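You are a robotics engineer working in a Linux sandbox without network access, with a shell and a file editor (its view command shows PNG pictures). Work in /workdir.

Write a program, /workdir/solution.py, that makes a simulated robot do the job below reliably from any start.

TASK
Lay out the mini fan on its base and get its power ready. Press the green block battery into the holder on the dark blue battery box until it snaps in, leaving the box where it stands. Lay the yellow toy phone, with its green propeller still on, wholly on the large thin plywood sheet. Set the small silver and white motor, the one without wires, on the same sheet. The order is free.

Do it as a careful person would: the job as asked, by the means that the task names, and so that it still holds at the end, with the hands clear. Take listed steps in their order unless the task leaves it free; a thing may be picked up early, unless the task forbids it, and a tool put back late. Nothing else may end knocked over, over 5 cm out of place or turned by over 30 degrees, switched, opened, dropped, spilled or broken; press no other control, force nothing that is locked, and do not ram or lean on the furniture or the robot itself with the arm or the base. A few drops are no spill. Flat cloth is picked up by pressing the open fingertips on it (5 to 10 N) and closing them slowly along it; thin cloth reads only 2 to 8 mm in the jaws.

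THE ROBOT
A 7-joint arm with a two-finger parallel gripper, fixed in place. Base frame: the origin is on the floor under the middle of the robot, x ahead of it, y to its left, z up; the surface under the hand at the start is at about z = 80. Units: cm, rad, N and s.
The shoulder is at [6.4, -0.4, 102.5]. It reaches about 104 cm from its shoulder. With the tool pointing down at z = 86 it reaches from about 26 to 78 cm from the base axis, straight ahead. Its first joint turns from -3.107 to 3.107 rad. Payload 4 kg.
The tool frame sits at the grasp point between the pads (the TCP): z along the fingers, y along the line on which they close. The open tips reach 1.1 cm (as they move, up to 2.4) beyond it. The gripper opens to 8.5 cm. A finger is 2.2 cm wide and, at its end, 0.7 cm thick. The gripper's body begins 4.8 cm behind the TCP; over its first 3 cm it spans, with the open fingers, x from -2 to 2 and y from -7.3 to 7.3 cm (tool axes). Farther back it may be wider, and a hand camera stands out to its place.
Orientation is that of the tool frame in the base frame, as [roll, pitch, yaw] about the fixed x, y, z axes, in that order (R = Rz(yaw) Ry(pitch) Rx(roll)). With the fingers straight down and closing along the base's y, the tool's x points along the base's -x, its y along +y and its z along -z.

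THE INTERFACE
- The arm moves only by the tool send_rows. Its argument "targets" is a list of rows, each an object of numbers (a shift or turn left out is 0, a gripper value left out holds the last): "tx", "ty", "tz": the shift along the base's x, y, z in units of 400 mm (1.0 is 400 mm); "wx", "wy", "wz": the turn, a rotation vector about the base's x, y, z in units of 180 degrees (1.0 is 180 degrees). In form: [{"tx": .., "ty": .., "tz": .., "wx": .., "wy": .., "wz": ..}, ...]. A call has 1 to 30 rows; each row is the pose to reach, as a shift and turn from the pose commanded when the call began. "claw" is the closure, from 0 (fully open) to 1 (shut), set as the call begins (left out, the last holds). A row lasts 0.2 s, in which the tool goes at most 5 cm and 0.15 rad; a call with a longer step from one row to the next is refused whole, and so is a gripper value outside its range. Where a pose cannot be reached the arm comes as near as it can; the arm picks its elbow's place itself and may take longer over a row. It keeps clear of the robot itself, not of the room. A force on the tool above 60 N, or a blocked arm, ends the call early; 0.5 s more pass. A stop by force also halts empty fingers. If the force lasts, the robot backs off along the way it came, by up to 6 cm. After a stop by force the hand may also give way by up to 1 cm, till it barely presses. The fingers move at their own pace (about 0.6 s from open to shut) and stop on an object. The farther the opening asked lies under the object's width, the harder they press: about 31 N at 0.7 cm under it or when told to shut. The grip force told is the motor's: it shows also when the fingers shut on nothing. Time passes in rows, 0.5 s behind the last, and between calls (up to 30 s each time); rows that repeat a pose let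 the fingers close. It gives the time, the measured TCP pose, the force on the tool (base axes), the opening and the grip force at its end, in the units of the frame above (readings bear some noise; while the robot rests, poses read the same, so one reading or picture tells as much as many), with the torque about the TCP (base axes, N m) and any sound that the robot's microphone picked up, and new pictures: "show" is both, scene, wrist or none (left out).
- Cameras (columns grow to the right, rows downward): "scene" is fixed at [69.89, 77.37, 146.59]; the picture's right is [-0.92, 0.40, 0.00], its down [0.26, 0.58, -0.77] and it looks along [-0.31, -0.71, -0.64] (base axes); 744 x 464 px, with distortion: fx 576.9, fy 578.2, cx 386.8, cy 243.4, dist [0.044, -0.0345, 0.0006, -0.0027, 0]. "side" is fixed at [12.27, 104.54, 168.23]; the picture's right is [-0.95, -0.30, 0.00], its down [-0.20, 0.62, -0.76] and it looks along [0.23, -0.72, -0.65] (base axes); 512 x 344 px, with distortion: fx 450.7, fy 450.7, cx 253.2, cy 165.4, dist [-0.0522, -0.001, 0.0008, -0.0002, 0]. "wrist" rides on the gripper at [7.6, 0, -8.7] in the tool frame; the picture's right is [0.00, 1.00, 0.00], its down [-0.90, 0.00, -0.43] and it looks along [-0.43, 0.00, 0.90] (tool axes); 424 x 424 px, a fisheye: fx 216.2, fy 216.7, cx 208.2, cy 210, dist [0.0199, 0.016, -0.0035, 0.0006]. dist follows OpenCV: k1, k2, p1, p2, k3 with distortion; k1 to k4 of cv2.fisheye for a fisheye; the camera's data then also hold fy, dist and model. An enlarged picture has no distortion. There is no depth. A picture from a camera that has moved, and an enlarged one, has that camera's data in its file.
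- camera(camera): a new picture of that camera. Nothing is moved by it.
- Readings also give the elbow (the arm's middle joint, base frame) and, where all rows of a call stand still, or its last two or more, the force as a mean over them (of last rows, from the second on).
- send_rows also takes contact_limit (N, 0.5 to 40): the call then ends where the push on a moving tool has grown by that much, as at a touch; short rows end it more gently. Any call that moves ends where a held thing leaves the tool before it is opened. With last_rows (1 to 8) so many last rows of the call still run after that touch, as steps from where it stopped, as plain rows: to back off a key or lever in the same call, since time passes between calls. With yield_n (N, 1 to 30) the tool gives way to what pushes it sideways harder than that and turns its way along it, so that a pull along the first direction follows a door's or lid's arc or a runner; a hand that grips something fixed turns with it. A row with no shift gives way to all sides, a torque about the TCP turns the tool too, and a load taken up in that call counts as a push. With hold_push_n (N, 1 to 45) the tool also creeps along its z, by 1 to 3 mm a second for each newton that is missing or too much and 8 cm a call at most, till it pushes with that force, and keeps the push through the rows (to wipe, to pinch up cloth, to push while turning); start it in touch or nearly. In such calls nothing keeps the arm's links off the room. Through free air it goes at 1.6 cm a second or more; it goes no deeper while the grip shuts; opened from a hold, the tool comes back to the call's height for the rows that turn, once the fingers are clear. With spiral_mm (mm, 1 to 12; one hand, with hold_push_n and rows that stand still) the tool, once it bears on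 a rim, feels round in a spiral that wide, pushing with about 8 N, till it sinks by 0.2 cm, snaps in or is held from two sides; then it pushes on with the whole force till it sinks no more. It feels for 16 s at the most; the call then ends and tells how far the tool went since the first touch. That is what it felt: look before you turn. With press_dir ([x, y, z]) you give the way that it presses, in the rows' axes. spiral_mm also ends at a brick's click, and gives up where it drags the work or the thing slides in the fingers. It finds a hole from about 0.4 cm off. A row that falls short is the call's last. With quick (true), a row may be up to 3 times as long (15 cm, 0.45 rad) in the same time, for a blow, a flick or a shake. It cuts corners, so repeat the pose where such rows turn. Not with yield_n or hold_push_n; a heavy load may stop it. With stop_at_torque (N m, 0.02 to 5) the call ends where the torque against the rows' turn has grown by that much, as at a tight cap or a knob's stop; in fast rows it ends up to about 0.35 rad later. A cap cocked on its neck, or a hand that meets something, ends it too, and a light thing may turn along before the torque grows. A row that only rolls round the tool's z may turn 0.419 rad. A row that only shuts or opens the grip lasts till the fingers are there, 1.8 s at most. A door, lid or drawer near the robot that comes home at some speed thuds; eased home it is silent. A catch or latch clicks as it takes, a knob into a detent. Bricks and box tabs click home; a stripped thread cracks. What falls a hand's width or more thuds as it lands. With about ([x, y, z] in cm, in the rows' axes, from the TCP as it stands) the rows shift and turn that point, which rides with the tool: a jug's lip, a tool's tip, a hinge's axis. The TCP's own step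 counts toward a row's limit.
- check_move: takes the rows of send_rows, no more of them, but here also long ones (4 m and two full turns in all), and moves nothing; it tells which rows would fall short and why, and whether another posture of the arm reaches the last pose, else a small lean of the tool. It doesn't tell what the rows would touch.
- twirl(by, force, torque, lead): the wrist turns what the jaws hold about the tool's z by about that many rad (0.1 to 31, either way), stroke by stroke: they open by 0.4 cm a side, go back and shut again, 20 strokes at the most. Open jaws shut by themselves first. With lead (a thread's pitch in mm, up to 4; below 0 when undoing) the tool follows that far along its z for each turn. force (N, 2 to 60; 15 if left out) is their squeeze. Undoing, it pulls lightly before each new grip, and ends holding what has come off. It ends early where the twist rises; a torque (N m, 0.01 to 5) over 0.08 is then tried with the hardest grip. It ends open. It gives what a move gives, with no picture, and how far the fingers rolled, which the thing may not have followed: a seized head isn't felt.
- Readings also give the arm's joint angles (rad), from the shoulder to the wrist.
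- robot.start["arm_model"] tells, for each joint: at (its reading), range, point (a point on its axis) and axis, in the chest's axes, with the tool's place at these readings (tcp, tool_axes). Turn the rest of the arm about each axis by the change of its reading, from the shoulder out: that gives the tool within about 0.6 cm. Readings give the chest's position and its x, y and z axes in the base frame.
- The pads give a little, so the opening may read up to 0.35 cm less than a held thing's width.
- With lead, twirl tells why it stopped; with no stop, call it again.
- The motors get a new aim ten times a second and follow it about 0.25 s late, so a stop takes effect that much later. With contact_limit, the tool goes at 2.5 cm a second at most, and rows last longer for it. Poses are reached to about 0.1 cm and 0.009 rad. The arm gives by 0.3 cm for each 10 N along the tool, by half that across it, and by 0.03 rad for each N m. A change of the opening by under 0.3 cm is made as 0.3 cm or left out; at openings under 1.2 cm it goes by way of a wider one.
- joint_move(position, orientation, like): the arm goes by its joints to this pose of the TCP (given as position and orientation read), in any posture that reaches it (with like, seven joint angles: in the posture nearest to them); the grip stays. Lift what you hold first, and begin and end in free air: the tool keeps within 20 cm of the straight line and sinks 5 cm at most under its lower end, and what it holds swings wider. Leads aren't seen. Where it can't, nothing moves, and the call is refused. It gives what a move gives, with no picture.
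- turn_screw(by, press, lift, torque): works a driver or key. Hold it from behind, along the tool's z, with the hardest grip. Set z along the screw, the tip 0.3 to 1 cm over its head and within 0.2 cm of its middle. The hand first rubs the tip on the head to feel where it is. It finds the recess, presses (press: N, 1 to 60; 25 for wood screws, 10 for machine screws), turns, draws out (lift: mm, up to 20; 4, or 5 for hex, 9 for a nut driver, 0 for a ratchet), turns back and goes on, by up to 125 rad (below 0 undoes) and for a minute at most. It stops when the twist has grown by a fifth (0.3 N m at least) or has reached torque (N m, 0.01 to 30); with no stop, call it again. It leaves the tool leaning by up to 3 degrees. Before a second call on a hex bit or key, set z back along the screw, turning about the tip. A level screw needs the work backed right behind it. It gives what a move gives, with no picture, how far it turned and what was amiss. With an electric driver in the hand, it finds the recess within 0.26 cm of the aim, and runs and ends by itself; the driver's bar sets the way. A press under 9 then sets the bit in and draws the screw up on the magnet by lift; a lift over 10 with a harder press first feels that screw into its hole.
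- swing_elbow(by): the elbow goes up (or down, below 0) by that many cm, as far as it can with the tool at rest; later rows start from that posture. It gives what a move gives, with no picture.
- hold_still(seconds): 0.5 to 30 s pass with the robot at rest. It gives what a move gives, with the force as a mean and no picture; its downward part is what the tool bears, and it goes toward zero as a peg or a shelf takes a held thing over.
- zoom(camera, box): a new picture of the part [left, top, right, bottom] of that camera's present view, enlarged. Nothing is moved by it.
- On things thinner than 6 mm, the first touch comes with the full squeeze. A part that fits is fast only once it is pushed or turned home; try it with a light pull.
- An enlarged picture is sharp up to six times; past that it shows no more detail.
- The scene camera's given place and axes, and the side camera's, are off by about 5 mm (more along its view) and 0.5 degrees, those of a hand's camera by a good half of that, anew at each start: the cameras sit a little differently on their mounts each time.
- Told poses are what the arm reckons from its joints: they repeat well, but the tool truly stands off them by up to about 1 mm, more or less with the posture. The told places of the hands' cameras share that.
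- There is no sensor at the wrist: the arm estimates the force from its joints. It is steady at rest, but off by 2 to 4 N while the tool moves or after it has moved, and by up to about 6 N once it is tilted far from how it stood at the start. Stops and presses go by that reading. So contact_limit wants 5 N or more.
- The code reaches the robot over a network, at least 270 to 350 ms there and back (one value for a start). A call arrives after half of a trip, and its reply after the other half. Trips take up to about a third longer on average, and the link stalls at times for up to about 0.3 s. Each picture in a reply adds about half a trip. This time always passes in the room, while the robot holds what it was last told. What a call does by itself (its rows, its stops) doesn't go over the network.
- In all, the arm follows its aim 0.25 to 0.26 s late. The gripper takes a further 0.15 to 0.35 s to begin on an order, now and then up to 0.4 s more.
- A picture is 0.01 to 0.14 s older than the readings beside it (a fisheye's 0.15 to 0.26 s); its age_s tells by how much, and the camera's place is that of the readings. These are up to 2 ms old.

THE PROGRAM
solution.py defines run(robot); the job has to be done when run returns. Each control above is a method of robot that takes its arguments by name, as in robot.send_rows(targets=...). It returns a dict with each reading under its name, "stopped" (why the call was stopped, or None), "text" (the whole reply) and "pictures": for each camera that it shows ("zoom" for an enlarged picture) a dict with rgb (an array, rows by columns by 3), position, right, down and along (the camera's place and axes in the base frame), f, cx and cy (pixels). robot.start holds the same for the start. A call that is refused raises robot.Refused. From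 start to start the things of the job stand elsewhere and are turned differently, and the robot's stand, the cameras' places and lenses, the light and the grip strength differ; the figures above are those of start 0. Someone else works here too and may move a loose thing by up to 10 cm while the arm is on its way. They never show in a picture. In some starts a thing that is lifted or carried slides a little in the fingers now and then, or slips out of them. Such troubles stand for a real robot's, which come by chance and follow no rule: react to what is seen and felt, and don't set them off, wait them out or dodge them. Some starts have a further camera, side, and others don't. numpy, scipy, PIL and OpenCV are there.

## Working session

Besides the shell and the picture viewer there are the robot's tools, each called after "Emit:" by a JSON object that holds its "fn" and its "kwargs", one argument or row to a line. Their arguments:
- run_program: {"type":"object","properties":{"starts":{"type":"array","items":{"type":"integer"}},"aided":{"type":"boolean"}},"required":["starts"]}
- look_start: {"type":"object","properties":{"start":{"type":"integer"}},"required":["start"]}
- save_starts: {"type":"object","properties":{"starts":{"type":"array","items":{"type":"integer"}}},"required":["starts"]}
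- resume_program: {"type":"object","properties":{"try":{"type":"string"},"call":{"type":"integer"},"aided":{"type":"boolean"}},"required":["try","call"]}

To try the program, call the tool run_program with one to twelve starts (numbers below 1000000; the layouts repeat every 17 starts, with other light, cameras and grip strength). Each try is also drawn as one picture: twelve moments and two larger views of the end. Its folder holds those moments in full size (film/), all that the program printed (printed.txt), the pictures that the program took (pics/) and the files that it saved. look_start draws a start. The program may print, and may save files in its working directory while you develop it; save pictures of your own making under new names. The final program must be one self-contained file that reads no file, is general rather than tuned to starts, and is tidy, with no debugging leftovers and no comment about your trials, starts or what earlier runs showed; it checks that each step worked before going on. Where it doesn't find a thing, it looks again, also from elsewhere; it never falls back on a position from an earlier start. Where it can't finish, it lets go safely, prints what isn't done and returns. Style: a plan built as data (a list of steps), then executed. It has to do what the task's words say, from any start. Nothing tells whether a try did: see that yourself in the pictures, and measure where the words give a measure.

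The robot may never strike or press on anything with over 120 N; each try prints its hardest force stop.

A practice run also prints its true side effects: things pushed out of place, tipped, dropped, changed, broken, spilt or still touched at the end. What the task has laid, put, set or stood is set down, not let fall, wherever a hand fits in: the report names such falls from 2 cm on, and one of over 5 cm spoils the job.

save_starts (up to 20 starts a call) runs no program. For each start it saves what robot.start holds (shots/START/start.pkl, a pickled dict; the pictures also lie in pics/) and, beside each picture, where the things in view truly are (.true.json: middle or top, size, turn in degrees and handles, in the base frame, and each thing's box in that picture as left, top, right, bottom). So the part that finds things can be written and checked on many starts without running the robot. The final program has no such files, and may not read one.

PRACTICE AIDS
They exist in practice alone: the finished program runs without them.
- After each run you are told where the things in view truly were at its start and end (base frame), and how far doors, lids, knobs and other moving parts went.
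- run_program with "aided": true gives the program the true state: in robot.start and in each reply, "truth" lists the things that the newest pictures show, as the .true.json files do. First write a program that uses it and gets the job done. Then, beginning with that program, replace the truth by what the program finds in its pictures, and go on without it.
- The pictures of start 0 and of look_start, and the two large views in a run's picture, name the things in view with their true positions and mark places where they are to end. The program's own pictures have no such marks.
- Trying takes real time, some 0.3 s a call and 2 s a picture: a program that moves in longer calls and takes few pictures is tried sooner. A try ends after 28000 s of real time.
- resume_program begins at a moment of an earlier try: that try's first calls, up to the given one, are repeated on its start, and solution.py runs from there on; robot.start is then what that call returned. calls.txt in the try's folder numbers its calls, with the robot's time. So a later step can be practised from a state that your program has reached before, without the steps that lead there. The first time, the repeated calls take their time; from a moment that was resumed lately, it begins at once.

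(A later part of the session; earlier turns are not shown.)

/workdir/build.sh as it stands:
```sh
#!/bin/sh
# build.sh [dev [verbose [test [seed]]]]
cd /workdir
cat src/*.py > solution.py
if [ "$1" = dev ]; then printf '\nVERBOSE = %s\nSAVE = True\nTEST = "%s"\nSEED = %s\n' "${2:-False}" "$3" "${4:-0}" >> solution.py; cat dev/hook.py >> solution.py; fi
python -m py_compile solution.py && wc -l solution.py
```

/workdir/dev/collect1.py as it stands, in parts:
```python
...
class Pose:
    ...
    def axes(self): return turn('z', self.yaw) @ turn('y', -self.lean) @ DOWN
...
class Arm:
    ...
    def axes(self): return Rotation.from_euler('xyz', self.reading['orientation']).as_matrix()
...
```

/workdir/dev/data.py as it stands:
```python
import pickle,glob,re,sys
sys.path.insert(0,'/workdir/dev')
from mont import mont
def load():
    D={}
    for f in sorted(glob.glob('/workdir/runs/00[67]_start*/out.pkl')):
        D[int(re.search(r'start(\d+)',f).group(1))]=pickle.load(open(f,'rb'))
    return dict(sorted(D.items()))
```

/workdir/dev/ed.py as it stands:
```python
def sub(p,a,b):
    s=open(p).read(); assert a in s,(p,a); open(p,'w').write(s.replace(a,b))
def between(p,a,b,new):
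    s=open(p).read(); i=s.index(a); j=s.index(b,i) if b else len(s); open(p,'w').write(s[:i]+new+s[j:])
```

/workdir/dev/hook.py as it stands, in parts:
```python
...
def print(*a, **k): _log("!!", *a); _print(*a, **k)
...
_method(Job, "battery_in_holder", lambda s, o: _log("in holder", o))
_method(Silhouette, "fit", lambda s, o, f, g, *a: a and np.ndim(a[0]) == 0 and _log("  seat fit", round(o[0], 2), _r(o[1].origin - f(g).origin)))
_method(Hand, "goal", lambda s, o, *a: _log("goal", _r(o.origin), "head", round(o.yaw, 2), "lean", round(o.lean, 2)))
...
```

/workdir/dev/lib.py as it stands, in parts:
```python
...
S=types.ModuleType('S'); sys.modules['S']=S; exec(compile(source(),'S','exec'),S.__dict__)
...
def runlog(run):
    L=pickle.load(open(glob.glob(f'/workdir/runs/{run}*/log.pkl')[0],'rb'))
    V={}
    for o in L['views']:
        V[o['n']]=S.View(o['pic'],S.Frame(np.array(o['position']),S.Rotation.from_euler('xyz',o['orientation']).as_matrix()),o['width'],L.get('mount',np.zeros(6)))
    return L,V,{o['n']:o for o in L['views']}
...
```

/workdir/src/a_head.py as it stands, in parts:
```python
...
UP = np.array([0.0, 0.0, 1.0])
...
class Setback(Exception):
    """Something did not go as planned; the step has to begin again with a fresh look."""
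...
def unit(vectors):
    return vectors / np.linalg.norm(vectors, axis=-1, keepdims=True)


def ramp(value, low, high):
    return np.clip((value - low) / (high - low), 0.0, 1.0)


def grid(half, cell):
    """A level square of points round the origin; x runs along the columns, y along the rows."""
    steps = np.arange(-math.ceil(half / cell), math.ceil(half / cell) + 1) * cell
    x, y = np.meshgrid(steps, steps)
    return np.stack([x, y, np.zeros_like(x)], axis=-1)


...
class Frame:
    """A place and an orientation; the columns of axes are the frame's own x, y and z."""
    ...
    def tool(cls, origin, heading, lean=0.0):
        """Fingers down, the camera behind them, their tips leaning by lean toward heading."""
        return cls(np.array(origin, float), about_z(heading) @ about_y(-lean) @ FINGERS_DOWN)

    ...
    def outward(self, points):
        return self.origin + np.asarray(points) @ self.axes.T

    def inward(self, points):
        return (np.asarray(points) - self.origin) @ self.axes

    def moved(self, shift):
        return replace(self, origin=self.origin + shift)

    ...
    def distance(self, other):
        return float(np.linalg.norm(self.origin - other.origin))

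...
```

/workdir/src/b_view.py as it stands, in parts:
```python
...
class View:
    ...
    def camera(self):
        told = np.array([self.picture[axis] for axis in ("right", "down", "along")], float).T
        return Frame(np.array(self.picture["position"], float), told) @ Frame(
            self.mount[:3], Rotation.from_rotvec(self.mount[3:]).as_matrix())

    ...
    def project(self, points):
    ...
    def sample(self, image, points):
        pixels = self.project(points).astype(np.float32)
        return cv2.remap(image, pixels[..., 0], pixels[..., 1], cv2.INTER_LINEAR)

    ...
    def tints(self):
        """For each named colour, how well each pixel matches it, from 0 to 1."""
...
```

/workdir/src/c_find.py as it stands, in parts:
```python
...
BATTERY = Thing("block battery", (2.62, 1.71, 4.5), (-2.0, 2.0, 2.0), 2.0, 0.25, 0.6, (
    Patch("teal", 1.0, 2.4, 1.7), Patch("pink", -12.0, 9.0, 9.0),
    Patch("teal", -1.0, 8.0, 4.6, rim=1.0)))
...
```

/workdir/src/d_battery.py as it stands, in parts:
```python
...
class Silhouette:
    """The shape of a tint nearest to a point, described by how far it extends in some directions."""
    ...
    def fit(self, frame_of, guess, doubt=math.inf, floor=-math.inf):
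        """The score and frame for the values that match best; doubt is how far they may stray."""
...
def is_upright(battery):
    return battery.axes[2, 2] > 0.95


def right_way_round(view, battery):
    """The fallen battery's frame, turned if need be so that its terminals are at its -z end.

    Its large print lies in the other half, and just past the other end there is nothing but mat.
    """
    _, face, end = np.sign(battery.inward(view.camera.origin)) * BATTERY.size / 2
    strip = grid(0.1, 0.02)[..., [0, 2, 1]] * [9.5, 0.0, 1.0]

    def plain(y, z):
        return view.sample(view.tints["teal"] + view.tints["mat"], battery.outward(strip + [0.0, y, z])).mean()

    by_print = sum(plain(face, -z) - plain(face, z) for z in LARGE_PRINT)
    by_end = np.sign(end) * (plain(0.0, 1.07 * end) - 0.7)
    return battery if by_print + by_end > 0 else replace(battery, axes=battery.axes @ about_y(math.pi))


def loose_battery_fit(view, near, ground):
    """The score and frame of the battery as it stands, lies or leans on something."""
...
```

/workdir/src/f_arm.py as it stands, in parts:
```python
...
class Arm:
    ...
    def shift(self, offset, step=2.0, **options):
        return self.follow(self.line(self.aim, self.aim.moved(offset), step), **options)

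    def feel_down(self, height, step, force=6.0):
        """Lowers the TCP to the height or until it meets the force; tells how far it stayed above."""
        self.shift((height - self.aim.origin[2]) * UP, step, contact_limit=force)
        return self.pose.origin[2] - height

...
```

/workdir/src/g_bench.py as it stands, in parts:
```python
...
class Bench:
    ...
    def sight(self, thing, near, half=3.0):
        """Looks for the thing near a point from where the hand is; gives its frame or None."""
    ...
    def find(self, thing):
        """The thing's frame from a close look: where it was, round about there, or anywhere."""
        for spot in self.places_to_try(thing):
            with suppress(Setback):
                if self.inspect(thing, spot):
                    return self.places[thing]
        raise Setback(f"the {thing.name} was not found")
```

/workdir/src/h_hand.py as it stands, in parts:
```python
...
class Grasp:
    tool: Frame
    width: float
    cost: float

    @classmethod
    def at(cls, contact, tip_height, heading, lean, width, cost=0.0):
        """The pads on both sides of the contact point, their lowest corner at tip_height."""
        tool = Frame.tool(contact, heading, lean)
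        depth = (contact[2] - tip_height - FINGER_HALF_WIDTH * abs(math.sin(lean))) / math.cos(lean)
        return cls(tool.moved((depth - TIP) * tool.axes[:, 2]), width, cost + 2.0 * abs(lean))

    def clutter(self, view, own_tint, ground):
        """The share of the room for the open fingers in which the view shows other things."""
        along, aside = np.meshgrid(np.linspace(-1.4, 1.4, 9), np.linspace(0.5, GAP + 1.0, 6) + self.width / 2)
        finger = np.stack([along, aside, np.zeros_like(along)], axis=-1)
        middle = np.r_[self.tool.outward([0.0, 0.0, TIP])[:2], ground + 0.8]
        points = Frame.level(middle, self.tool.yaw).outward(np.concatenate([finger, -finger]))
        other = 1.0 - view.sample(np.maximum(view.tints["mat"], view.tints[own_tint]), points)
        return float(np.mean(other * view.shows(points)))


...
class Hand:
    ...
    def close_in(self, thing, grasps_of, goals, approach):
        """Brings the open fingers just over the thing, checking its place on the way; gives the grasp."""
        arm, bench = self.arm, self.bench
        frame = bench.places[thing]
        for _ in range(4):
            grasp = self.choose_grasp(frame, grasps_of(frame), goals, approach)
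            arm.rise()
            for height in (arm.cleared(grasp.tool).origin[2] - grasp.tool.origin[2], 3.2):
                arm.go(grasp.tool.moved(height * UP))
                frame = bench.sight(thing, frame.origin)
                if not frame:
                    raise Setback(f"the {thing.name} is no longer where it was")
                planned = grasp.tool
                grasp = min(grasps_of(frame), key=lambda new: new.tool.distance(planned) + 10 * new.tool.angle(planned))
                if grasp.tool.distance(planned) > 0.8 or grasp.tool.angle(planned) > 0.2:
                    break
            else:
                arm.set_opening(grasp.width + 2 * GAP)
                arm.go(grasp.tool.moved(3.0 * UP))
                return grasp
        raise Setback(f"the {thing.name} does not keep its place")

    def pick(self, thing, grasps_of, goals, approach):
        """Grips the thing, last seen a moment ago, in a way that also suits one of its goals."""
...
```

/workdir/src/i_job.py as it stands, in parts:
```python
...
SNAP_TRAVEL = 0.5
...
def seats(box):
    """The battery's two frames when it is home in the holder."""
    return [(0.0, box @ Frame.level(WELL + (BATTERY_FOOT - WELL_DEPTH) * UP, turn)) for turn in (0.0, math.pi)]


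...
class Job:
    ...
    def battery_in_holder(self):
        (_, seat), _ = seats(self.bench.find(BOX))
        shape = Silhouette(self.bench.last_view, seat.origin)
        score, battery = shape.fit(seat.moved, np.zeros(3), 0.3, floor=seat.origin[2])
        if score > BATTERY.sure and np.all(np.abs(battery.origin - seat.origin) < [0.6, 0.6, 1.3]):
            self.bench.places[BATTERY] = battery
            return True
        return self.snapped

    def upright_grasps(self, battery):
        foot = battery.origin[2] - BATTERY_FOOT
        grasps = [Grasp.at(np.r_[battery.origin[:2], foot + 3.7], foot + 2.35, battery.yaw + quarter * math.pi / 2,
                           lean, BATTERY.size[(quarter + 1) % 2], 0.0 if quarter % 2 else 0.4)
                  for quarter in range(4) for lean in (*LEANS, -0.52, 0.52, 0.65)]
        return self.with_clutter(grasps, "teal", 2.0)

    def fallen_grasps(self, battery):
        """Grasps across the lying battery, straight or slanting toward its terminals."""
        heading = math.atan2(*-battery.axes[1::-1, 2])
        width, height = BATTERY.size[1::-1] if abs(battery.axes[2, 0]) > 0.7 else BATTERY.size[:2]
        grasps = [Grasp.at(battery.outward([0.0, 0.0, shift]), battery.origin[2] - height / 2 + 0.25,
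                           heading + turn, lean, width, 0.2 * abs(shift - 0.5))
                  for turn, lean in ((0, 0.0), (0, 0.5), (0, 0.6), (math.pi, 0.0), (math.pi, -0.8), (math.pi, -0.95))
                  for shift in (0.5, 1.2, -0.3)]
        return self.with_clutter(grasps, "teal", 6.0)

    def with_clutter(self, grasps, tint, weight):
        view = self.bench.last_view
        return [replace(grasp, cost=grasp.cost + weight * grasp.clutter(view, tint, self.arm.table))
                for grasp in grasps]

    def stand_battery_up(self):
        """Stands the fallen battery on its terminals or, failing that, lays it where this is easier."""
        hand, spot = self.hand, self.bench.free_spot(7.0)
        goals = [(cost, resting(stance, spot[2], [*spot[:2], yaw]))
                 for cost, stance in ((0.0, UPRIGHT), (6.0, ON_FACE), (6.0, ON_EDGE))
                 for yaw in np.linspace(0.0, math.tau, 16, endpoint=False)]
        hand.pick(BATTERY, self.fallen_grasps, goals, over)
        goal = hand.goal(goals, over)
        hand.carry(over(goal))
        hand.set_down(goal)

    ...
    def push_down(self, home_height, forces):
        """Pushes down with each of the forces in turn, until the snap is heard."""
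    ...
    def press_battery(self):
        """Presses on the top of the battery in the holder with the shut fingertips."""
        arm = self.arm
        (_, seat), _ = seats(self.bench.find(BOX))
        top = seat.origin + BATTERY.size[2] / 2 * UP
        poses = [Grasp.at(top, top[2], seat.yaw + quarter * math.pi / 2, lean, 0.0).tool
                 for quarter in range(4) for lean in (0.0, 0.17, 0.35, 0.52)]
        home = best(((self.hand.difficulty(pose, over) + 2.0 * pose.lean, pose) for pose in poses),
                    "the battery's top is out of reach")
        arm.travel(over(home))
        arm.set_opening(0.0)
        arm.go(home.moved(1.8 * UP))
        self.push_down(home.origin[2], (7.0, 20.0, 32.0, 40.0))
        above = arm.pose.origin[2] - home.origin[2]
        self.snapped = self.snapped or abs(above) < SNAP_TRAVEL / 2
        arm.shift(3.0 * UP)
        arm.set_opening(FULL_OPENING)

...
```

```bash
cd /workdir/dev && cat > t28.py <<'EOF'
from lib import *
ims=[]
for run,ns in (('013_start16',(41,43,45,49,52,54,58,64)),('013_start10',(42,44,46,56))):
    L,V,O=runlog(run)
    for n in ns:
        v=V[n]; im=np.ascontiguousarray(v.picture['rgb']).copy(); f=max(O[n]['fits'],key=lambda f:f[2])
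        sc,b=S.loose_battery_fit(v,f[3],L['table'])
        _,face,end=np.sign(b.inward(v.camera.origin))*S.BATTERY.size/2
        strip=S.grid(0.1,0.02)[...,[0,2,1]]*[9.5,0,1]
        pl=lambda y,z: v.sample(v.tints['teal']+v.tints['mat'],b.outward(strip+[0,y,z])).mean()
        print(n,round(sc,2),b.axes[:,2],'eye',b.inward(v.camera.origin),'print',round(sum(pl(face,-z)-pl(face,z) for z in S.LARGE_PRINT),2),'ends',round(pl(0,2.4),2),round(pl(0,-2.4),2))
        for p in v.project(b.outward(S.BATTERY_CORNERS)): cv2.circle(im,tuple(int(x) for x in p),2,(255,0,0),-1)
        cv2.circle(im,tuple(int(x) for x in v.project(b.outward([0,0,-2.6]))),6,(255,255,0),2)
        ims.append(cv2.resize(im,(280,280),interpolation=cv2.INTER_AREA))
cv2.imwrite('/tmp/a.png',np.vstack([np.hstack(ims[i:i+4]) for i in range(0,12,4)])[...,::-1])
EOF
python t28.py
```

```text
41 0.82 [-0.12 -0.99  0.  ] eye [-24.03   6.78  -1.32] print 0.55 ends 0.21 0.48
43 0.95 [-0.14 -0.99  0.  ] eye [-12.24   0.16  13.84] print 0.03 ends 1.0 0.98
45 0.98 [ 0.14  0.99 -0.  ] eye [  7.67  -0.15 -13.88] print 0.94 ends 0.33 1.0
49 0.91 [-0.15 -0.99  0.  ] eye [-12.22  -0.11 -13.92] print 0.0 ends 1.0 0.43
52 0.96 [-0.14 -0.99  0.  ] eye [-12.21  -0.44  13.86] print -0.04 ends 1.0 1.0
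54 0.97 [ 0.14  0.99 -0.  ] eye [  7.74  -0.04 -13.89] print 0.96 ends 0.35 1.0
58 0.93 [-0.14 -0.99  0.  ] eye [-12.19   0.22 -13.88] print 0.0 ends 1.0 0.42
64 0.93 [-0.13 -0.99  0.  ] eye [-18.15   5.69  -5.36] print 0.59 ends 1.0 0.37
42 0.95 [-0.5  -0.87  0.  ] eye [-3.04 23.25  5.88] print 1.3 ends 1.0 0.93
44 0.95 [-0.49 -0.87  0.  ] eye [ 0.06 12.49 12.69] print 1.34 ends 0.8 0.99
46 0.74 [ 0.17  0.77 -0.62] eye [ -1.52  -3.15 -13.58] print 0.18 ends 0.9 0.7
56 0.95 [-0.51 -0.86  0.  ] eye [-0.14 20.76  3.24] print 1.32 ends 0.98 0.75
```

View /tmp/a.png

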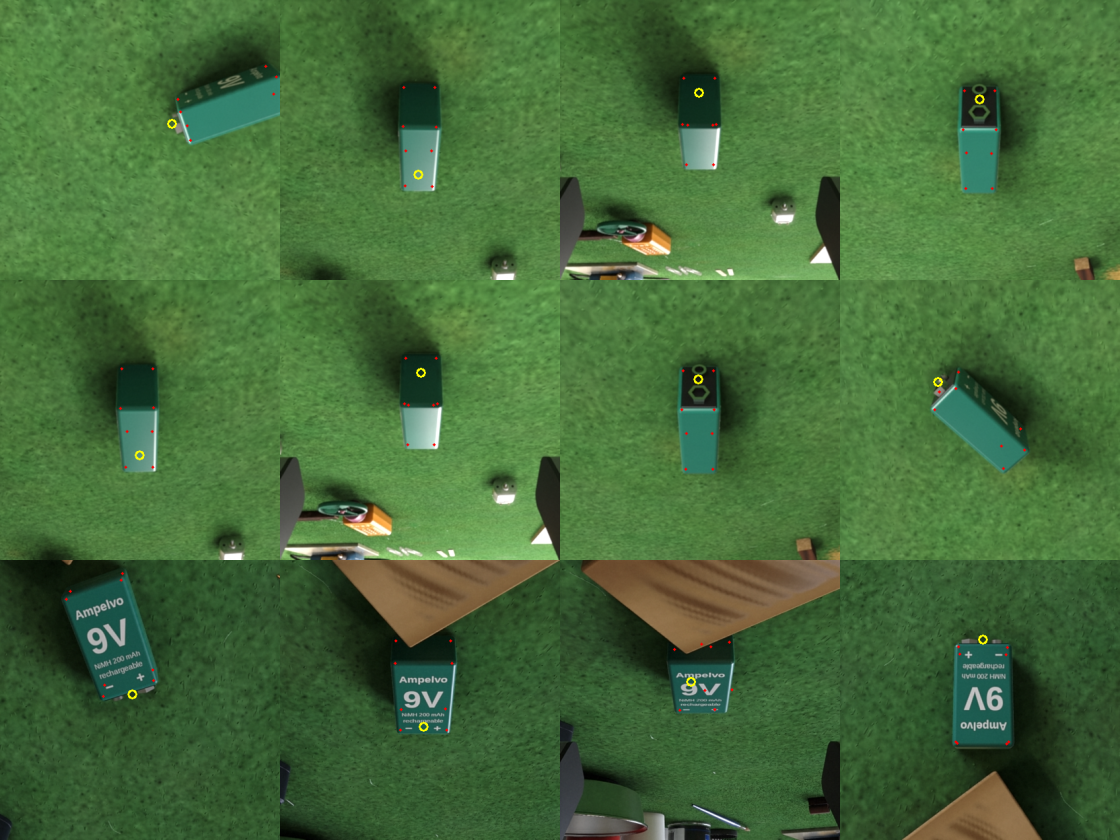

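```bash
cd /workdir && python - <<'EOF'
import sys; sys.path.insert(0,'dev')
from ed import *
p='src/d_battery.py'
sub(p,'''    _, face, end = np.sign(battery.inward(view.camera.origin)) * BATTERY.size / 2
''','''    eye = unit(battery.inward(view.camera.origin))
    _, face, end = np.sign(eye) * BATTERY.size / 2
''')
sub(p,'''    by_print = sum(''','''    by_print = ramp(abs(eye[1]), 0.15, 0.3) * sum(''')
p='src/h_hand.py'
sub(p,'''    cost: float

''','''    cost: float
    blind: bool = False  # on the way there the camera is too low for a good look

''')
sub(p,'''                frame = bench.sight(thing, frame.origin)
''','''                frame = frame if grasp.blind else bench.sight(thing, frame.origin)
''')
p='src/i_job.py'
sub(p,'''        return self.with_clutter(grasps, "teal", 6.0)
''','''        return self.with_clutter([replace(grasp, blind=abs(grasp.tool.lean) > 0.3) for grasp in grasps], "teal", 6.0)
''')
sub(p,'''        hand.pick(BATTERY, self.fallen_grasps''','''        if is_upright(self.bench.find(BATTERY)):
            return
        hand.pick(BATTERY, self.fallen_grasps''')
between(p,'        shape = Silhouette(self.bench.last_view','    def upright_grasps','''        halfway = seat.moved(SNAP_TRAVEL / 2 * UP)
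        score, battery = Silhouette(self.bench.last_view, seat.origin).fit(
            halfway.moved, np.zeros(3), np.array([0.5, 0.5, 0.02]), floor=seat.origin[2])
        if score > BATTERY.sure and battery.distance(halfway) < 0.5:
            self.bench.places[BATTERY] = battery
            return True
        return self.snapped

''')
between(p,'        self.push_down(home.origin[2], (7.0, 20.0','        arm.shift(3.0','''        above = arm.feel_down(home.origin[2] - 0.5, 0.15, 7.0) - 0.5
        if above > SNAP_TRAVEL + 0.4:
            raise Setback("the battery stands too high to be in the holder")
        self.push_down(home.origin[2], (20.0, 32.0, 40.0))
        self.snapped = self.snapped or -0.35 < above < SNAP_TRAVEL / 3  # then it was home already
''')
p='dev/hook.py'
sub(p,'a and np.ndim(a[0]) == 0 and','a and np.ndim(a[0]) == 1 and a[0][-1] == 0.02 and o[0] and')
EOF
cd dev && python t28.py | cut -c1-40 && cat > t29.py <<'EOF'
from lib import *
for run in ('010_start0','010_start6','010_start8','013_start4','013_start9','013_start10'):
    L,V,O=runlog(run); line=run
    for n in V:
        for f in O[n].get('fits',[]):
            tr=O[n]['truth'].get('green')
            if f[1]=='battery box' and tr and O[n]['width']>3 and n<200 and np.linalg.norm(np.array(tr['centre'])-f[3])<8:
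                (_,seat),_=S.seats(S.Frame(f[3],f[4])); h=seat.moved(.25*S.UP); sc,b=S.Silhouette(V[n],seat.origin).fit(h.moved,np.zeros(3),np.array([.5,.5,.02]),floor=seat.origin[2])
                line+=f' | {n} {sc:.2f} {b.origin-h.origin} z{tr["centre"][2]}'
    print(line)
EOF
python t29.py; cd ..; ./build.sh dev False "drop only" 1
```

```text
41 0.82 [-0.12 -0.99  0.  ] eye [-24.03 
43 0.95 [-0.14 -0.99  0.  ] eye [-12.24 
45 0.98 [-0.14 -0.99  0.  ] eye [-7.67 -
49 0.91 [-0.15 -0.99  0.  ] eye [-12.22 
52 0.96 [-0.14 -0.99  0.  ] eye [-12.21 
54 0.97 [-0.14 -0.99  0.  ] eye [-7.74 -
58 0.93 [-0.14 -0.99  0.  ] eye [-12.19 
64 0.93 [-0.13 -0.99  0.  ] eye [-18.15 
42 0.95 [-0.5  -0.87  0.  ] eye [-3.04 2
44 0.95 [-0.49 -0.87  0.  ] eye [ 0.06 1
46 0.74 [ 0.17  0.77 -0.62] eye [ -1.52 
56 0.95 [-0.51 -0.86  0.  ] eye [-0.14 2
010_start0 | 45 0.97 [ 0.03 -0.06 -0.01] z83.8 | 93 0.97 [0.02 0.05 0.01] z83.8
010_start6 | 45 0.99 [-0.03 -0.05  0.  ] z83.8
010_start8 | 21 0.78 [-6.81 -0.52  0.  ] z82.4 | 44 0.98 [ 0.03  0.04 -0.  ] z83.8
013_start4 | 90 0.93 [-0.07 -0.06  0.02] z84.3 | 92 0.94 [-0.09 -0.05  0.02] z84.3 | 101 0.98 [0.07 0.07 0.  ] z83.8
013_start9 | 84 0.95 [-0.06  0.01  0.01] z84.2 | 86 0.95 [-0.09  0.01  0.01] z84.2 | 95 0.97 [ 0.11 -0.01  0.01] z83.8
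013_start10 | 97 0.94 [0.89 0.   0.01] z84.8 | 127 0.93 [0.88 0.06 0.01] z84.8 | 157 0.94 [0.86 0.11 0.01] z84.8 | 159 0.94 [0.86 0.13 0.01] z84.8 | 161 0.94 [0.83 0.12 0.01] z84.8
1399 solution.py
```

Emit:
{"fn": "run_program", "kwargs": {
  "starts": [16,10,23,25,28,31],
  "aided": true
}}

```text
start 16: the program ran to its end; ended at 218 s after 112 calls; force stops 0; side effects: none; picture: runs/014_start16/film.png
truly, at the start (base frame, cm): battery box middle [62.9, 1.3, 81.3], turned 55.0 degrees; toy phone bottle middle [51.8, 24.7, 81.0], turned 87.0 degrees; plywood sheet middle [22.9, 41.5, 80.3], turned -90.0 degrees; spare motor middle [37.0, 15.8, 80.8], turned -90.0 degrees; ringed propeller middle [51.9, 16.6, 81.6], turned -90.0 degrees; stalked bottle cap middle [52.1, 18.6, 81.0], turned 89.0 degrees; rechargeable block battery middle [39.0, 3.0, 82.4], turned -90.0 degrees; notched wooden stick middle [59.8, 24.9, 80.9], turned -90.0 degrees; wired motor middle [52.5, 2.7, 80.8], turned 90.0 degrees; bottle top middle [82.2, 24.3, 113.5], turned -90.0 degrees; bottle top middle [82.2, 20.3, 113.5], turned -90.0 degrees; battery box switch middle [64.0, 0.6, 83.0], slid to -0.0 (shut 0.0, open 0.8); ringed propeller middle [82.7, 22.3, 105.4], turned -90.0 degrees; push-on toy wheel middle [82.2, 13.6, 105.5], turned -90.0 degrees
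truly, at the end (base frame, cm): battery box middle [63.0, 1.2, 81.3], turned 55.0 degrees; toy phone bottle middle [51.8, 24.7, 81.0], turned 87.0 degrees; plywood sheet middle [22.9, 41.5, 80.3], turned -90.0 degrees; spare motor middle [37.0, 15.8, 80.8], turned -90.0 degrees; bottle top middle [82.2, 24.3, 113.5], turned -90.0 degrees; bottle top middle [82.2, 20.3, 113.5], turned -90.0 degrees; stalked bottle cap middle [52.1, 18.6, 81.0], turned 89.0 degrees; ringed propeller middle [82.7, 22.3, 105.4], turned -90.0 degrees; ringed propeller middle [51.9, 16.6, 81.6], turned -90.0 degrees; notched wooden stick middle [59.8, 24.9, 80.9], turned -90.0 degrees; push-on toy wheel middle [82.2, 13.6, 105.5], turned -90.0 degrees; bottle top middle [86.2, 24.3, 113.5], turned -90.0 degrees; push-on toy wheel middle [82.2, 9.6, 105.5], turned -90.0 degrees; bottle top middle [86.2, 20.3, 113.5], turned -90.0 degrees; middle second parts cabinet drawer middle [86.5, 22.3, 114.7], slid to 0.0 (shut 0.0, open 12.5); bottom second parts cabinet drawer middle [86.5, 22.3, 107.0], slid to 0.0 (shut 0.0, open 12.5)
truly, parts that move: battery box switch slides from 0 (shut) to 8 (open) mm: -0 at the start, -0 to -0 on the way, 0 at the end; black push-in terminal turns from 0 (shut) to 90 (open) degrees: 0 at the start, 0 to 0 on the way, 0 at the end; middle right parts cabinet drawer slides from 0 (shut) to 125 (open) mm: 0 at the start, 0 to 0 on the way, 0 at the end; bottom right parts cabinet drawer slides from 0 (shut) to 125 (open) mm: 0 at the start, 0 to 0 on the way, 0 at the end; red push-in terminal turns from 0 (shut) to 90 (open) degrees: -0 at the start, -0 to -0 on the way, 0 at the end; middle second parts cabinet drawer slides from 0 (shut) to 125 (open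) mm: 0 at the start, 0 to 0 on the way, 0 at the end; bottom second parts cabinet drawer slides from 0 (shut) to 125 (open) mm: 0 at the start, 0 to 0 on the way, 0 at the end; white spare motor shaft turns from 0 (shut) to 360 (open) degrees: -0 at the start, -0 to -0 on the way, -0 at the end
Setback in 'put the battery into the holder': the block battery slipped out of the fingers

start 10: the program ran to its end; ended at 533 s after 285 calls; force stops 0; side effects: none; picture: runs/014_start10/film.png
truly, at the start (base frame, cm): battery box middle [84.7, -8.0, 81.3], turned -176.0 degrees; toy phone bottle middle [61.8, 24.7, 81.0], turned 87.0 degrees; plywood sheet middle [45.5, 50.5, 80.3], turned 27.0 degrees; spare motor middle [47.0, 15.8, 80.8], turned -90.0 degrees
truly, at the end (base frame, cm): battery box middle [85.1, -7.9, 81.3], turned -176.0 degrees; toy phone bottle middle [61.8, 24.7, 81.0], turned 87.0 degrees; plywood sheet middle [45.5, 50.5, 80.3], turned 27.0 degrees; spare motor middle [47.0, 15.8, 80.8], turned -90.0 degrees; stalked bottle cap middle [62.1, 18.6, 81.0], turned 89.0 degrees; ringed propeller middle [61.9, 16.7, 81.6], turned -90.0 degrees; notched wooden stick middle [69.8, 24.9, 80.9], turned -90.0 degrees; wired motor middle [62.5, 2.7, 80.8], turned 90.0 degrees; bottle top middle [92.1, 24.4, 113.5], turned -90.0 degrees; rechargeable block battery middle [41.6, -0.5, 82.4], turned 159.0 degrees; bottle top middle [92.1, 20.4, 113.5], turned -90.0 degrees; ringed propeller middle [92.6, 22.4, 105.4], turned -90.0 degrees; blue motor lead middle [63.3, -0.6, 80.9]; push-on toy wheel middle [92.1, 13.7, 105.5], turned -90.0 degrees; push-on toy wheel middle [92.1, 9.7, 105.5], turned -90.0 degrees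; middle second parts cabinet drawer middle [96.5, 22.4, 114.7], slid to 0.0 (shut 0.0, open 12.5)
truly, parts that move: middle second parts cabinet drawer slides from 0 (shut) to 125 (open) mm: 0 at the start, 0 to 0 on the way, 0 at the end; battery box switch slides from 0 (shut) to 8 (open) mm: -0 at the start, -0 to -0 on the way, 0 at the end; bottom right parts cabinet drawer slides from 0 (shut) to 125 (open) mm: 0 at the start, 0 to 0 on the way, 0 at the end; middle right parts cabinet drawer slides from 0 (shut) to 125 (open) mm: 0 at the start, 0 to 0 on the way, 0 at the end; red push-in terminal turns from 0 (shut) to 90 (open) degrees: 0 at the start, 0 to 0 on the way, 0 at the end; black push-in terminal turns from 0 (shut) to 90 (open) degrees: 0 at the start, 0 to 0 on the way, 0 at the end; white spare motor shaft turns from 0 (shut) to 360 (open) degrees: -0 at the start, -0 to -0 on the way, -0 at the end; bottom third parts cabinet drawer slides from 0 (shut) to 125 (open) mm: 0 at the start, 0 to 0 on the way, 0 at the end
Setback in 'put the battery into the holder': the block battery slipped out of the fingers
Setback in 'put the battery into the holder': no place for the block battery is within reach
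Setback in 'put the battery into the holder': no place for the block battery is within reach
Setback in 'put the battery into the holder': no place for the block battery is within reach
Setback in 'put the battery into the holder': no place for the block battery is within reach
Setback in 'put the battery into the holder': no place for the block battery is within reach
Setback in 'put the battery into the holder': no place for the block battery is within reach
Setback in 'put the battery into the holder': no place for the block battery is within reach
Not done: put the battery into the holder
Not done: press the battery until it snaps in

start 23: the program ran to its end; ended at 175 s after 91 calls; force stops 0; side effects: none; picture: runs/014_start23/film.png
truly, at the start (base frame, cm): battery box middle [51.0, 3.5, 81.3], turned -3.0 degrees; toy phone bottle middle [56.8, 34.7, 81.0], turned 87.0 degrees; plywood sheet middle [32.4, 68.9, 80.3], turned -57.0 degrees; spare motor middle [42.0, 25.8, 80.8], turned -90.0 degrees; rechargeable block battery middle [44.0, 13.0, 82.4], turned -90.0 degrees; stalked bottle cap middle [57.1, 28.6, 81.0], turned 89.0 degrees; ringed propeller middle [56.9, 26.7, 81.6], turned -90.0 degrees; wired motor middle [57.5, 12.7, 80.8], turned 90.0 degrees; notched wooden stick middle [64.8, 34.9, 80.9], turned -90.0 degrees; battery box switch middle [51.0, 2.2, 83.0], slid to -0.0 (shut 0.0, open 0.8); blue motor lead middle [58.3, 9.4, 80.9]
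truly, at the end (base frame, cm): battery box middle [51.0, 3.4, 81.3], turned -3.0 degrees; toy phone bottle middle [56.8, 34.7, 81.0], turned 87.0 degrees; plywood sheet middle [32.4, 68.9, 80.3], turned -57.0 degrees; spare motor middle [42.0, 25.8, 80.8], turned -90.0 degrees; ringed propeller middle [56.9, 26.7, 81.6], turned -90.0 degrees; stalked bottle cap middle [57.1, 28.6, 81.0], turned 89.0 degrees; wired motor middle [57.5, 12.7, 80.8], turned 90.0 degrees; rechargeable block battery middle [51.1, 4.6, 83.8], turned 177.0 degrees; white motor lead middle [56.4, 9.8, 80.9]; blue motor lead middle [58.3, 9.4, 80.9]; notched wooden stick middle [64.8, 34.9, 80.9], turned -90.0 degrees; bottle top middle [87.1, 30.4, 113.5], turned -90.0 degrees; white motor lead end middle [55.2, 7.1, 80.1], turned 26.0 degrees; battery box switch middle [51.0, 2.1, 83.0], slid to -0.0 (shut 0.0, open 0.8); small push-on pulley middle [86.8, 13.2, 105.5], turned -90.0 degrees; blue motor lead end middle [59.2, 6.3, 80.1], turned 174.0 degrees
truly, parts that move: battery box switch slides from 0 (shut) to 8 (open) mm: -0 at the start, -0 to -0 on the way, -0 at the end; red push-in terminal turns from 0 (shut) to 90 (open) degrees: 0 at the start, 0 to 0 on the way, 0 at the end; black push-in terminal turns from 0 (shut) to 90 (open) degrees: 0 at the start, 0 to 0 on the way, 0 at the end; middle third parts cabinet drawer slides from 0 (shut) to 125 (open) mm: 0 at the start, 0 to 0 on the way, 0 at the end
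Setback in 'put the battery into the holder': the block battery slipped out of the fingers

start 25: the program ran to its end; ended at 178 s after 103 calls; force stops 0; side effects: none; picture: runs/014_start25/film.png
truly, at the start (base frame, cm): battery box middle [55.2, 2.8, 81.3], turned -74.0 degrees; toy phone bottle middle [61.8, 24.7, 81.0], turned 87.0 degrees; plywood sheet middle [35.7, 38.1, 80.3], turned -78.0 degrees; spare motor middle [47.0, 15.8, 80.8], turned -90.0 degrees; rechargeable block battery middle [49.0, 3.0, 82.4], turned -90.0 degrees; battery box switch middle [53.9, 2.4, 83.0], slid to -0.0 (shut 0.0, open 0.8); wood offcut middle [58.0, -19.0, 80.5], turned -75.0 degrees; sawn pine block middle [65.0, -13.5, 81.0], turned 5.0 degrees; wood offcut middle [56.5, -28.0, 80.5], turned -35.0 degrees; wired motor middle [62.5, 2.7, 80.8], turned 90.0 degrees; wood offcut middle [67.5, -27.0, 80.4], turned 5.0 degrees; sanding block middle [61.0, -38.0, 81.5], turned -10.0 degrees; ringed propeller middle [61.9, 16.6, 81.6], turned -90.0 degrees; rechargeable block battery middle [77.3, -14.5, 80.8], turned -78.0 degrees; rechargeable block battery middle [76.9, -19.8, 80.8], turned -98.0 degrees; stalked bottle cap middle [62.1, 18.6, 81.0], turned 89.0 degrees
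truly, at the end (base frame, cm): battery box middle [55.2, 2.8, 81.3], turned -74.0 degrees; toy phone bottle middle [61.8, 24.7, 81.0], turned 87.0 degrees; plywood sheet middle [35.7, 38.1, 80.3], turned -78.0 degrees; spare motor middle [47.0, 15.8, 80.8], turned -90.0 degrees; stalked bottle cap middle [62.1, 18.6, 81.0], turned 89.0 degrees; ringed propeller middle [61.9, 16.6, 81.6], turned -90.0 degrees; rechargeable block battery middle [56.3, 3.1, 83.8], turned -75.0 degrees; notched wooden stick middle [69.8, 24.9, 80.9], turned -90.0 degrees; battery box switch middle [54.0, 2.4, 83.0], slid to 0.0 (shut 0.0, open 0.8); black push-in terminal middle [52.0, 2.8, 80.9], turned to 0.0 degrees (shut 0.0, open 90.0); wired motor shaft middle [62.5, 4.5, 80.7], turned to 0.0 degrees (shut 0.0, open 360.0); red push-in terminal middle [52.4, 1.1, 80.9], turned to 0.0 degrees (shut 0.0, open 90.0); wired motor middle [62.5, 2.7, 80.8], turned 90.0 degrees; bottle top middle [92.2, 24.3, 113.5], turned -90.0 degrees; bottle top middle [92.2, 20.3, 113.5], turned -90.0 degrees; white motor lead middle [61.4, -0.3, 80.9]
truly, parts that move: battery box switch slides from 0 (shut) to 8 (open) mm: -0 at the start, -0 to -0 on the way, 0 at the end; black push-in terminal turns from 0 (shut) to 90 (open) degrees: -0 at the start, -0 to -0 on the way, 0 at the end; red push-in terminal turns from 0 (shut) to 90 (open) degrees: 0 at the start, 0 to 0 on the way, 0 at the end; wired motor shaft turns from 0 (shut) to 360 (open) degrees: 0 at the start, 0 to 0 on the way, 0 at the end; white spare motor shaft turns from 0 (shut) to 360 (open) degrees: -0 at the start, -0 to -0 on the way, -0 at the end
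Setback in 'put the battery into the holder': the block battery slipped out of the fingers
Setback in 'put the battery into the holder': stopped in row 5: the held thing left the tool; the commanded pose is now the measured one

start 28: the program ran to its end; ended at 425 s after 258 calls; force stops 0; side effects: battery tipped; picture: runs/014_start28/film.png
truly, at the start (base frame, cm): battery box middle [70.0, 0.1, 81.3], turned 10.0 degrees; toy phone bottle middle [61.8, 29.7, 81.0], turned 87.0 degrees; plywood sheet middle [45.2, 49.1, 80.3], turned -42.0 degrees; spare motor middle [47.0, 20.8, 80.8], turned -90.0 degrees; wood offcut middle [58.0, -14.0, 80.5], turned -75.0 degrees; rechargeable block battery middle [49.0, 8.0, 82.4], turned -90.0 degrees; wood offcut middle [56.5, -23.0, 80.5], turned -35.0 degrees; sawn pine block middle [65.0, -8.5, 81.0], turned 5.0 degrees; battery box switch middle [70.2, -1.2, 83.0], slid to -0.0 (shut 0.0, open 0.8); black push-in terminal middle [69.6, -3.2, 80.9], turned to -0.0 degrees (shut 0.0, open 90.0); wired motor middle [62.5, 7.7, 80.8], turned 90.0 degrees; wood offcut middle [67.5, -22.0, 80.4], turned 5.0 degrees; red push-in terminal middle [71.4, -2.9, 80.9], turned to 0.0 degrees (shut 0.0, open 90.0); sanding block middle [61.0, -33.0, 81.5], turned -10.0 degrees; rechargeable block battery middle [76.9, -14.8, 80.8], turned -98.0 degrees; rechargeable block battery middle [77.3, -9.5, 80.8], turned -78.0 degrees
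truly, at the end (base frame, cm): battery box middle [70.0, 0.1, 81.3], turned 10.0 degrees; toy phone bottle middle [61.8, 29.7, 81.0], turned 87.0 degrees; plywood sheet middle [45.2, 49.1, 80.3], turned -42.0 degrees; spare motor middle [47.0, 20.8, 80.8], turned -90.0 degrees; ringed propeller middle [61.9, 21.6, 81.6], turned -90.0 degrees; stalked bottle cap middle [62.1, 23.6, 81.0], turned 89.0 degrees; wired motor shaft middle [62.5, 9.5, 80.7], turned to -0.0 degrees (shut 0.0, open 360.0); notched wooden stick middle [69.8, 29.9, 80.9], turned -90.0 degrees; wired motor middle [62.5, 7.7, 80.8], turned 101.0 degrees; white motor lead middle [61.3, 4.8, 80.9]; blue motor lead middle [63.1, 4.5, 80.7]; bottle top middle [92.2, 25.3, 113.5], turned -90.0 degrees; bottle top middle [92.2, 29.3, 113.5], turned -90.0 degrees; push-on toy wheel middle [92.2, 18.6, 105.5], turned -90.0 degrees; blue motor lead end middle [63.9, 1.5, 80.3], turned 118.0 degrees; ringed propeller middle [92.7, 27.3, 105.4], turned -90.0 degrees
truly, parts that move: battery box switch slides from 0 (shut) to 8 (open) mm: -0 at the start, -0 to -0 on the way, -0 at the end; black push-in terminal turns from 0 (shut) to 90 (open) degrees: -0 at the start, -0 to -0 on the way, 0 at the end; red push-in terminal turns from 0 (shut) to 90 (open) degrees: 0 at the start, 0 to 0 on the way, 0 at the end; wired motor shaft turns from 0 (shut) to 360 (open) degrees: -0 at the start, -0 to -0 on the way, -0 at the end
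Setback in 'put the battery into the holder': the block battery slipped out of the fingers
Setback in 'put the battery into the holder': stopped in row 9: the held thing left the tool; the commanded pose is now the measured one
Setback in 'put the battery into the holder': stopped in row 2: the held thing left the tool; the commanded pose is now the measured one
Setback in 'put the battery into the holder': the battery did not find the holder
Setback in 'put the battery into the holder': the block battery slipped out of the fingers
Setback in 'put the battery into the holder': the block battery slipped out of the fingers
Not done: put the battery into the holder
Not done: press the battery until it snaps in

start 31: the program ran to its end; ended at 205 s after 111 calls; force stops 0; side effects: none; picture: runs/014_start31/film.png
truly, at the start (base frame, cm): battery box middle [66.1, 0.1, 81.3], turned -177.0 degrees; toy phone bottle middle [56.8, 24.7, 81.0], turned 87.0 degrees; plywood sheet middle [32.2, 30.2, 80.3], turned -33.0 degrees; spare motor middle [42.0, 15.8, 80.8], turned -90.0 degrees; rechargeable block battery middle [44.0, 3.0, 82.4], turned -90.0 degrees; ringed propeller middle [56.9, 16.6, 81.6], turned -90.0 degrees; stalked bottle cap middle [57.1, 18.6, 81.0], turned 89.0 degrees; wired motor middle [57.5, 2.7, 80.8], turned 90.0 degrees; red push-in terminal middle [65.1, 3.2, 80.9], turned to -0.0 degrees (shut 0.0, open 90.0); black push-in terminal middle [66.9, 3.3, 80.9], turned to 0.0 degrees (shut 0.0, open 90.0); notched wooden stick middle [64.8, 24.9, 80.9], turned -90.0 degrees; sawn pine block middle [60.0, -13.5, 81.0], turned 5.0 degrees; push-on toy wheel middle [87.2, 9.6, 105.5], turned -90.0 degrees;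 push-on toy wheel middle [87.2, 13.6, 105.5], turned -90.0 degrees; wood offcut middle [53.0, -19.0, 80.5], turned -75.0 degrees; medium push-on pulley middle [87.1, -1.1, 105.5], turned -90.0 degrees
truly, at the end (base frame, cm): battery box middle [66.2, 0.0, 81.3], turned -177.0 degrees; toy phone bottle middle [56.8, 24.7, 81.0], turned 87.0 degrees; plywood sheet middle [32.2, 30.2, 80.3], turned -33.0 degrees; spare motor middle [42.0, 15.8, 80.8], turned -90.0 degrees; stalked bottle cap middle [57.1, 18.6, 81.0], turned 89.0 degrees; ringed propeller middle [56.9, 16.6, 81.6], turned -90.0 degrees; notched wooden stick middle [64.8, 24.9, 80.9], turned -90.0 degrees; ringed propeller middle [87.7, 22.3, 105.4], turned -90.0 degrees; push-on toy wheel middle [87.2, 13.6, 105.5], turned -90.0 degrees; wired motor middle [57.5, 2.7, 80.8], turned 90.0 degrees; push-on toy wheel middle [87.2, 9.6, 105.5], turned -90.0 degrees; middle second parts cabinet drawer middle [91.5, 22.3, 114.7], slid to 0.0 (shut 0.0, open 12.5); bottom second parts cabinet drawer middle [91.5, 22.3, 107.0], slid to 0.0 (shut 0.0, open 12.5); lolly stick middle [91.7, 30.0, 113.0], turned 0.0 degrees; battery box switch middle [66.2, 1.3, 83.0], slid to 0.0 (shut 0.0, open 0.8); lolly stick middle [91.7, 31.5, 113.0], turned 0.0 degrees
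truly, parts that move: red push-in terminal turns from 0 (shut) to 90 (open) degrees: -0 at the start, -0 to -0 on the way, 0 at the end; black push-in terminal turns from 0 (shut) to 90 (open) degrees: 0 at the start, 0 to 0 on the way, 0 at the end; middle second parts cabinet drawer slides from 0 (shut) to 125 (open) mm: 0 at the start, 0 to 0 on the way, 0 at the end; bottom second parts cabinet drawer slides from 0 (shut) to 125 (open) mm: 0 at the start, 0 to 0 on the way, 0 at the end; battery box switch slides from 0 (shut) to 8 (open) mm: -0 at the start, -0.1 to -0 on the way, 0 at the end; wired motor shaft turns from 0 (shut) to 360 (open) degrees: 0 at the start, 0 to 0 on the way, 0 at the end; middle left parts cabinet drawer slides from 0 (shut) to 125 (open) mm: 0 at the start, 0 to 0 on the way, 0 at the end; bottom left parts cabinet drawer slides from 0 (shut) to 125 (open) mm: 0 at the start, 0 to 0 on the way, 0 at the end
Setback in 'put the battery into the holder': the block battery slipped out of the fingers
Setback in 'put the battery into the holder': stopped in row 6: the held thing left the tool; the commanded pose is now the measured one
```

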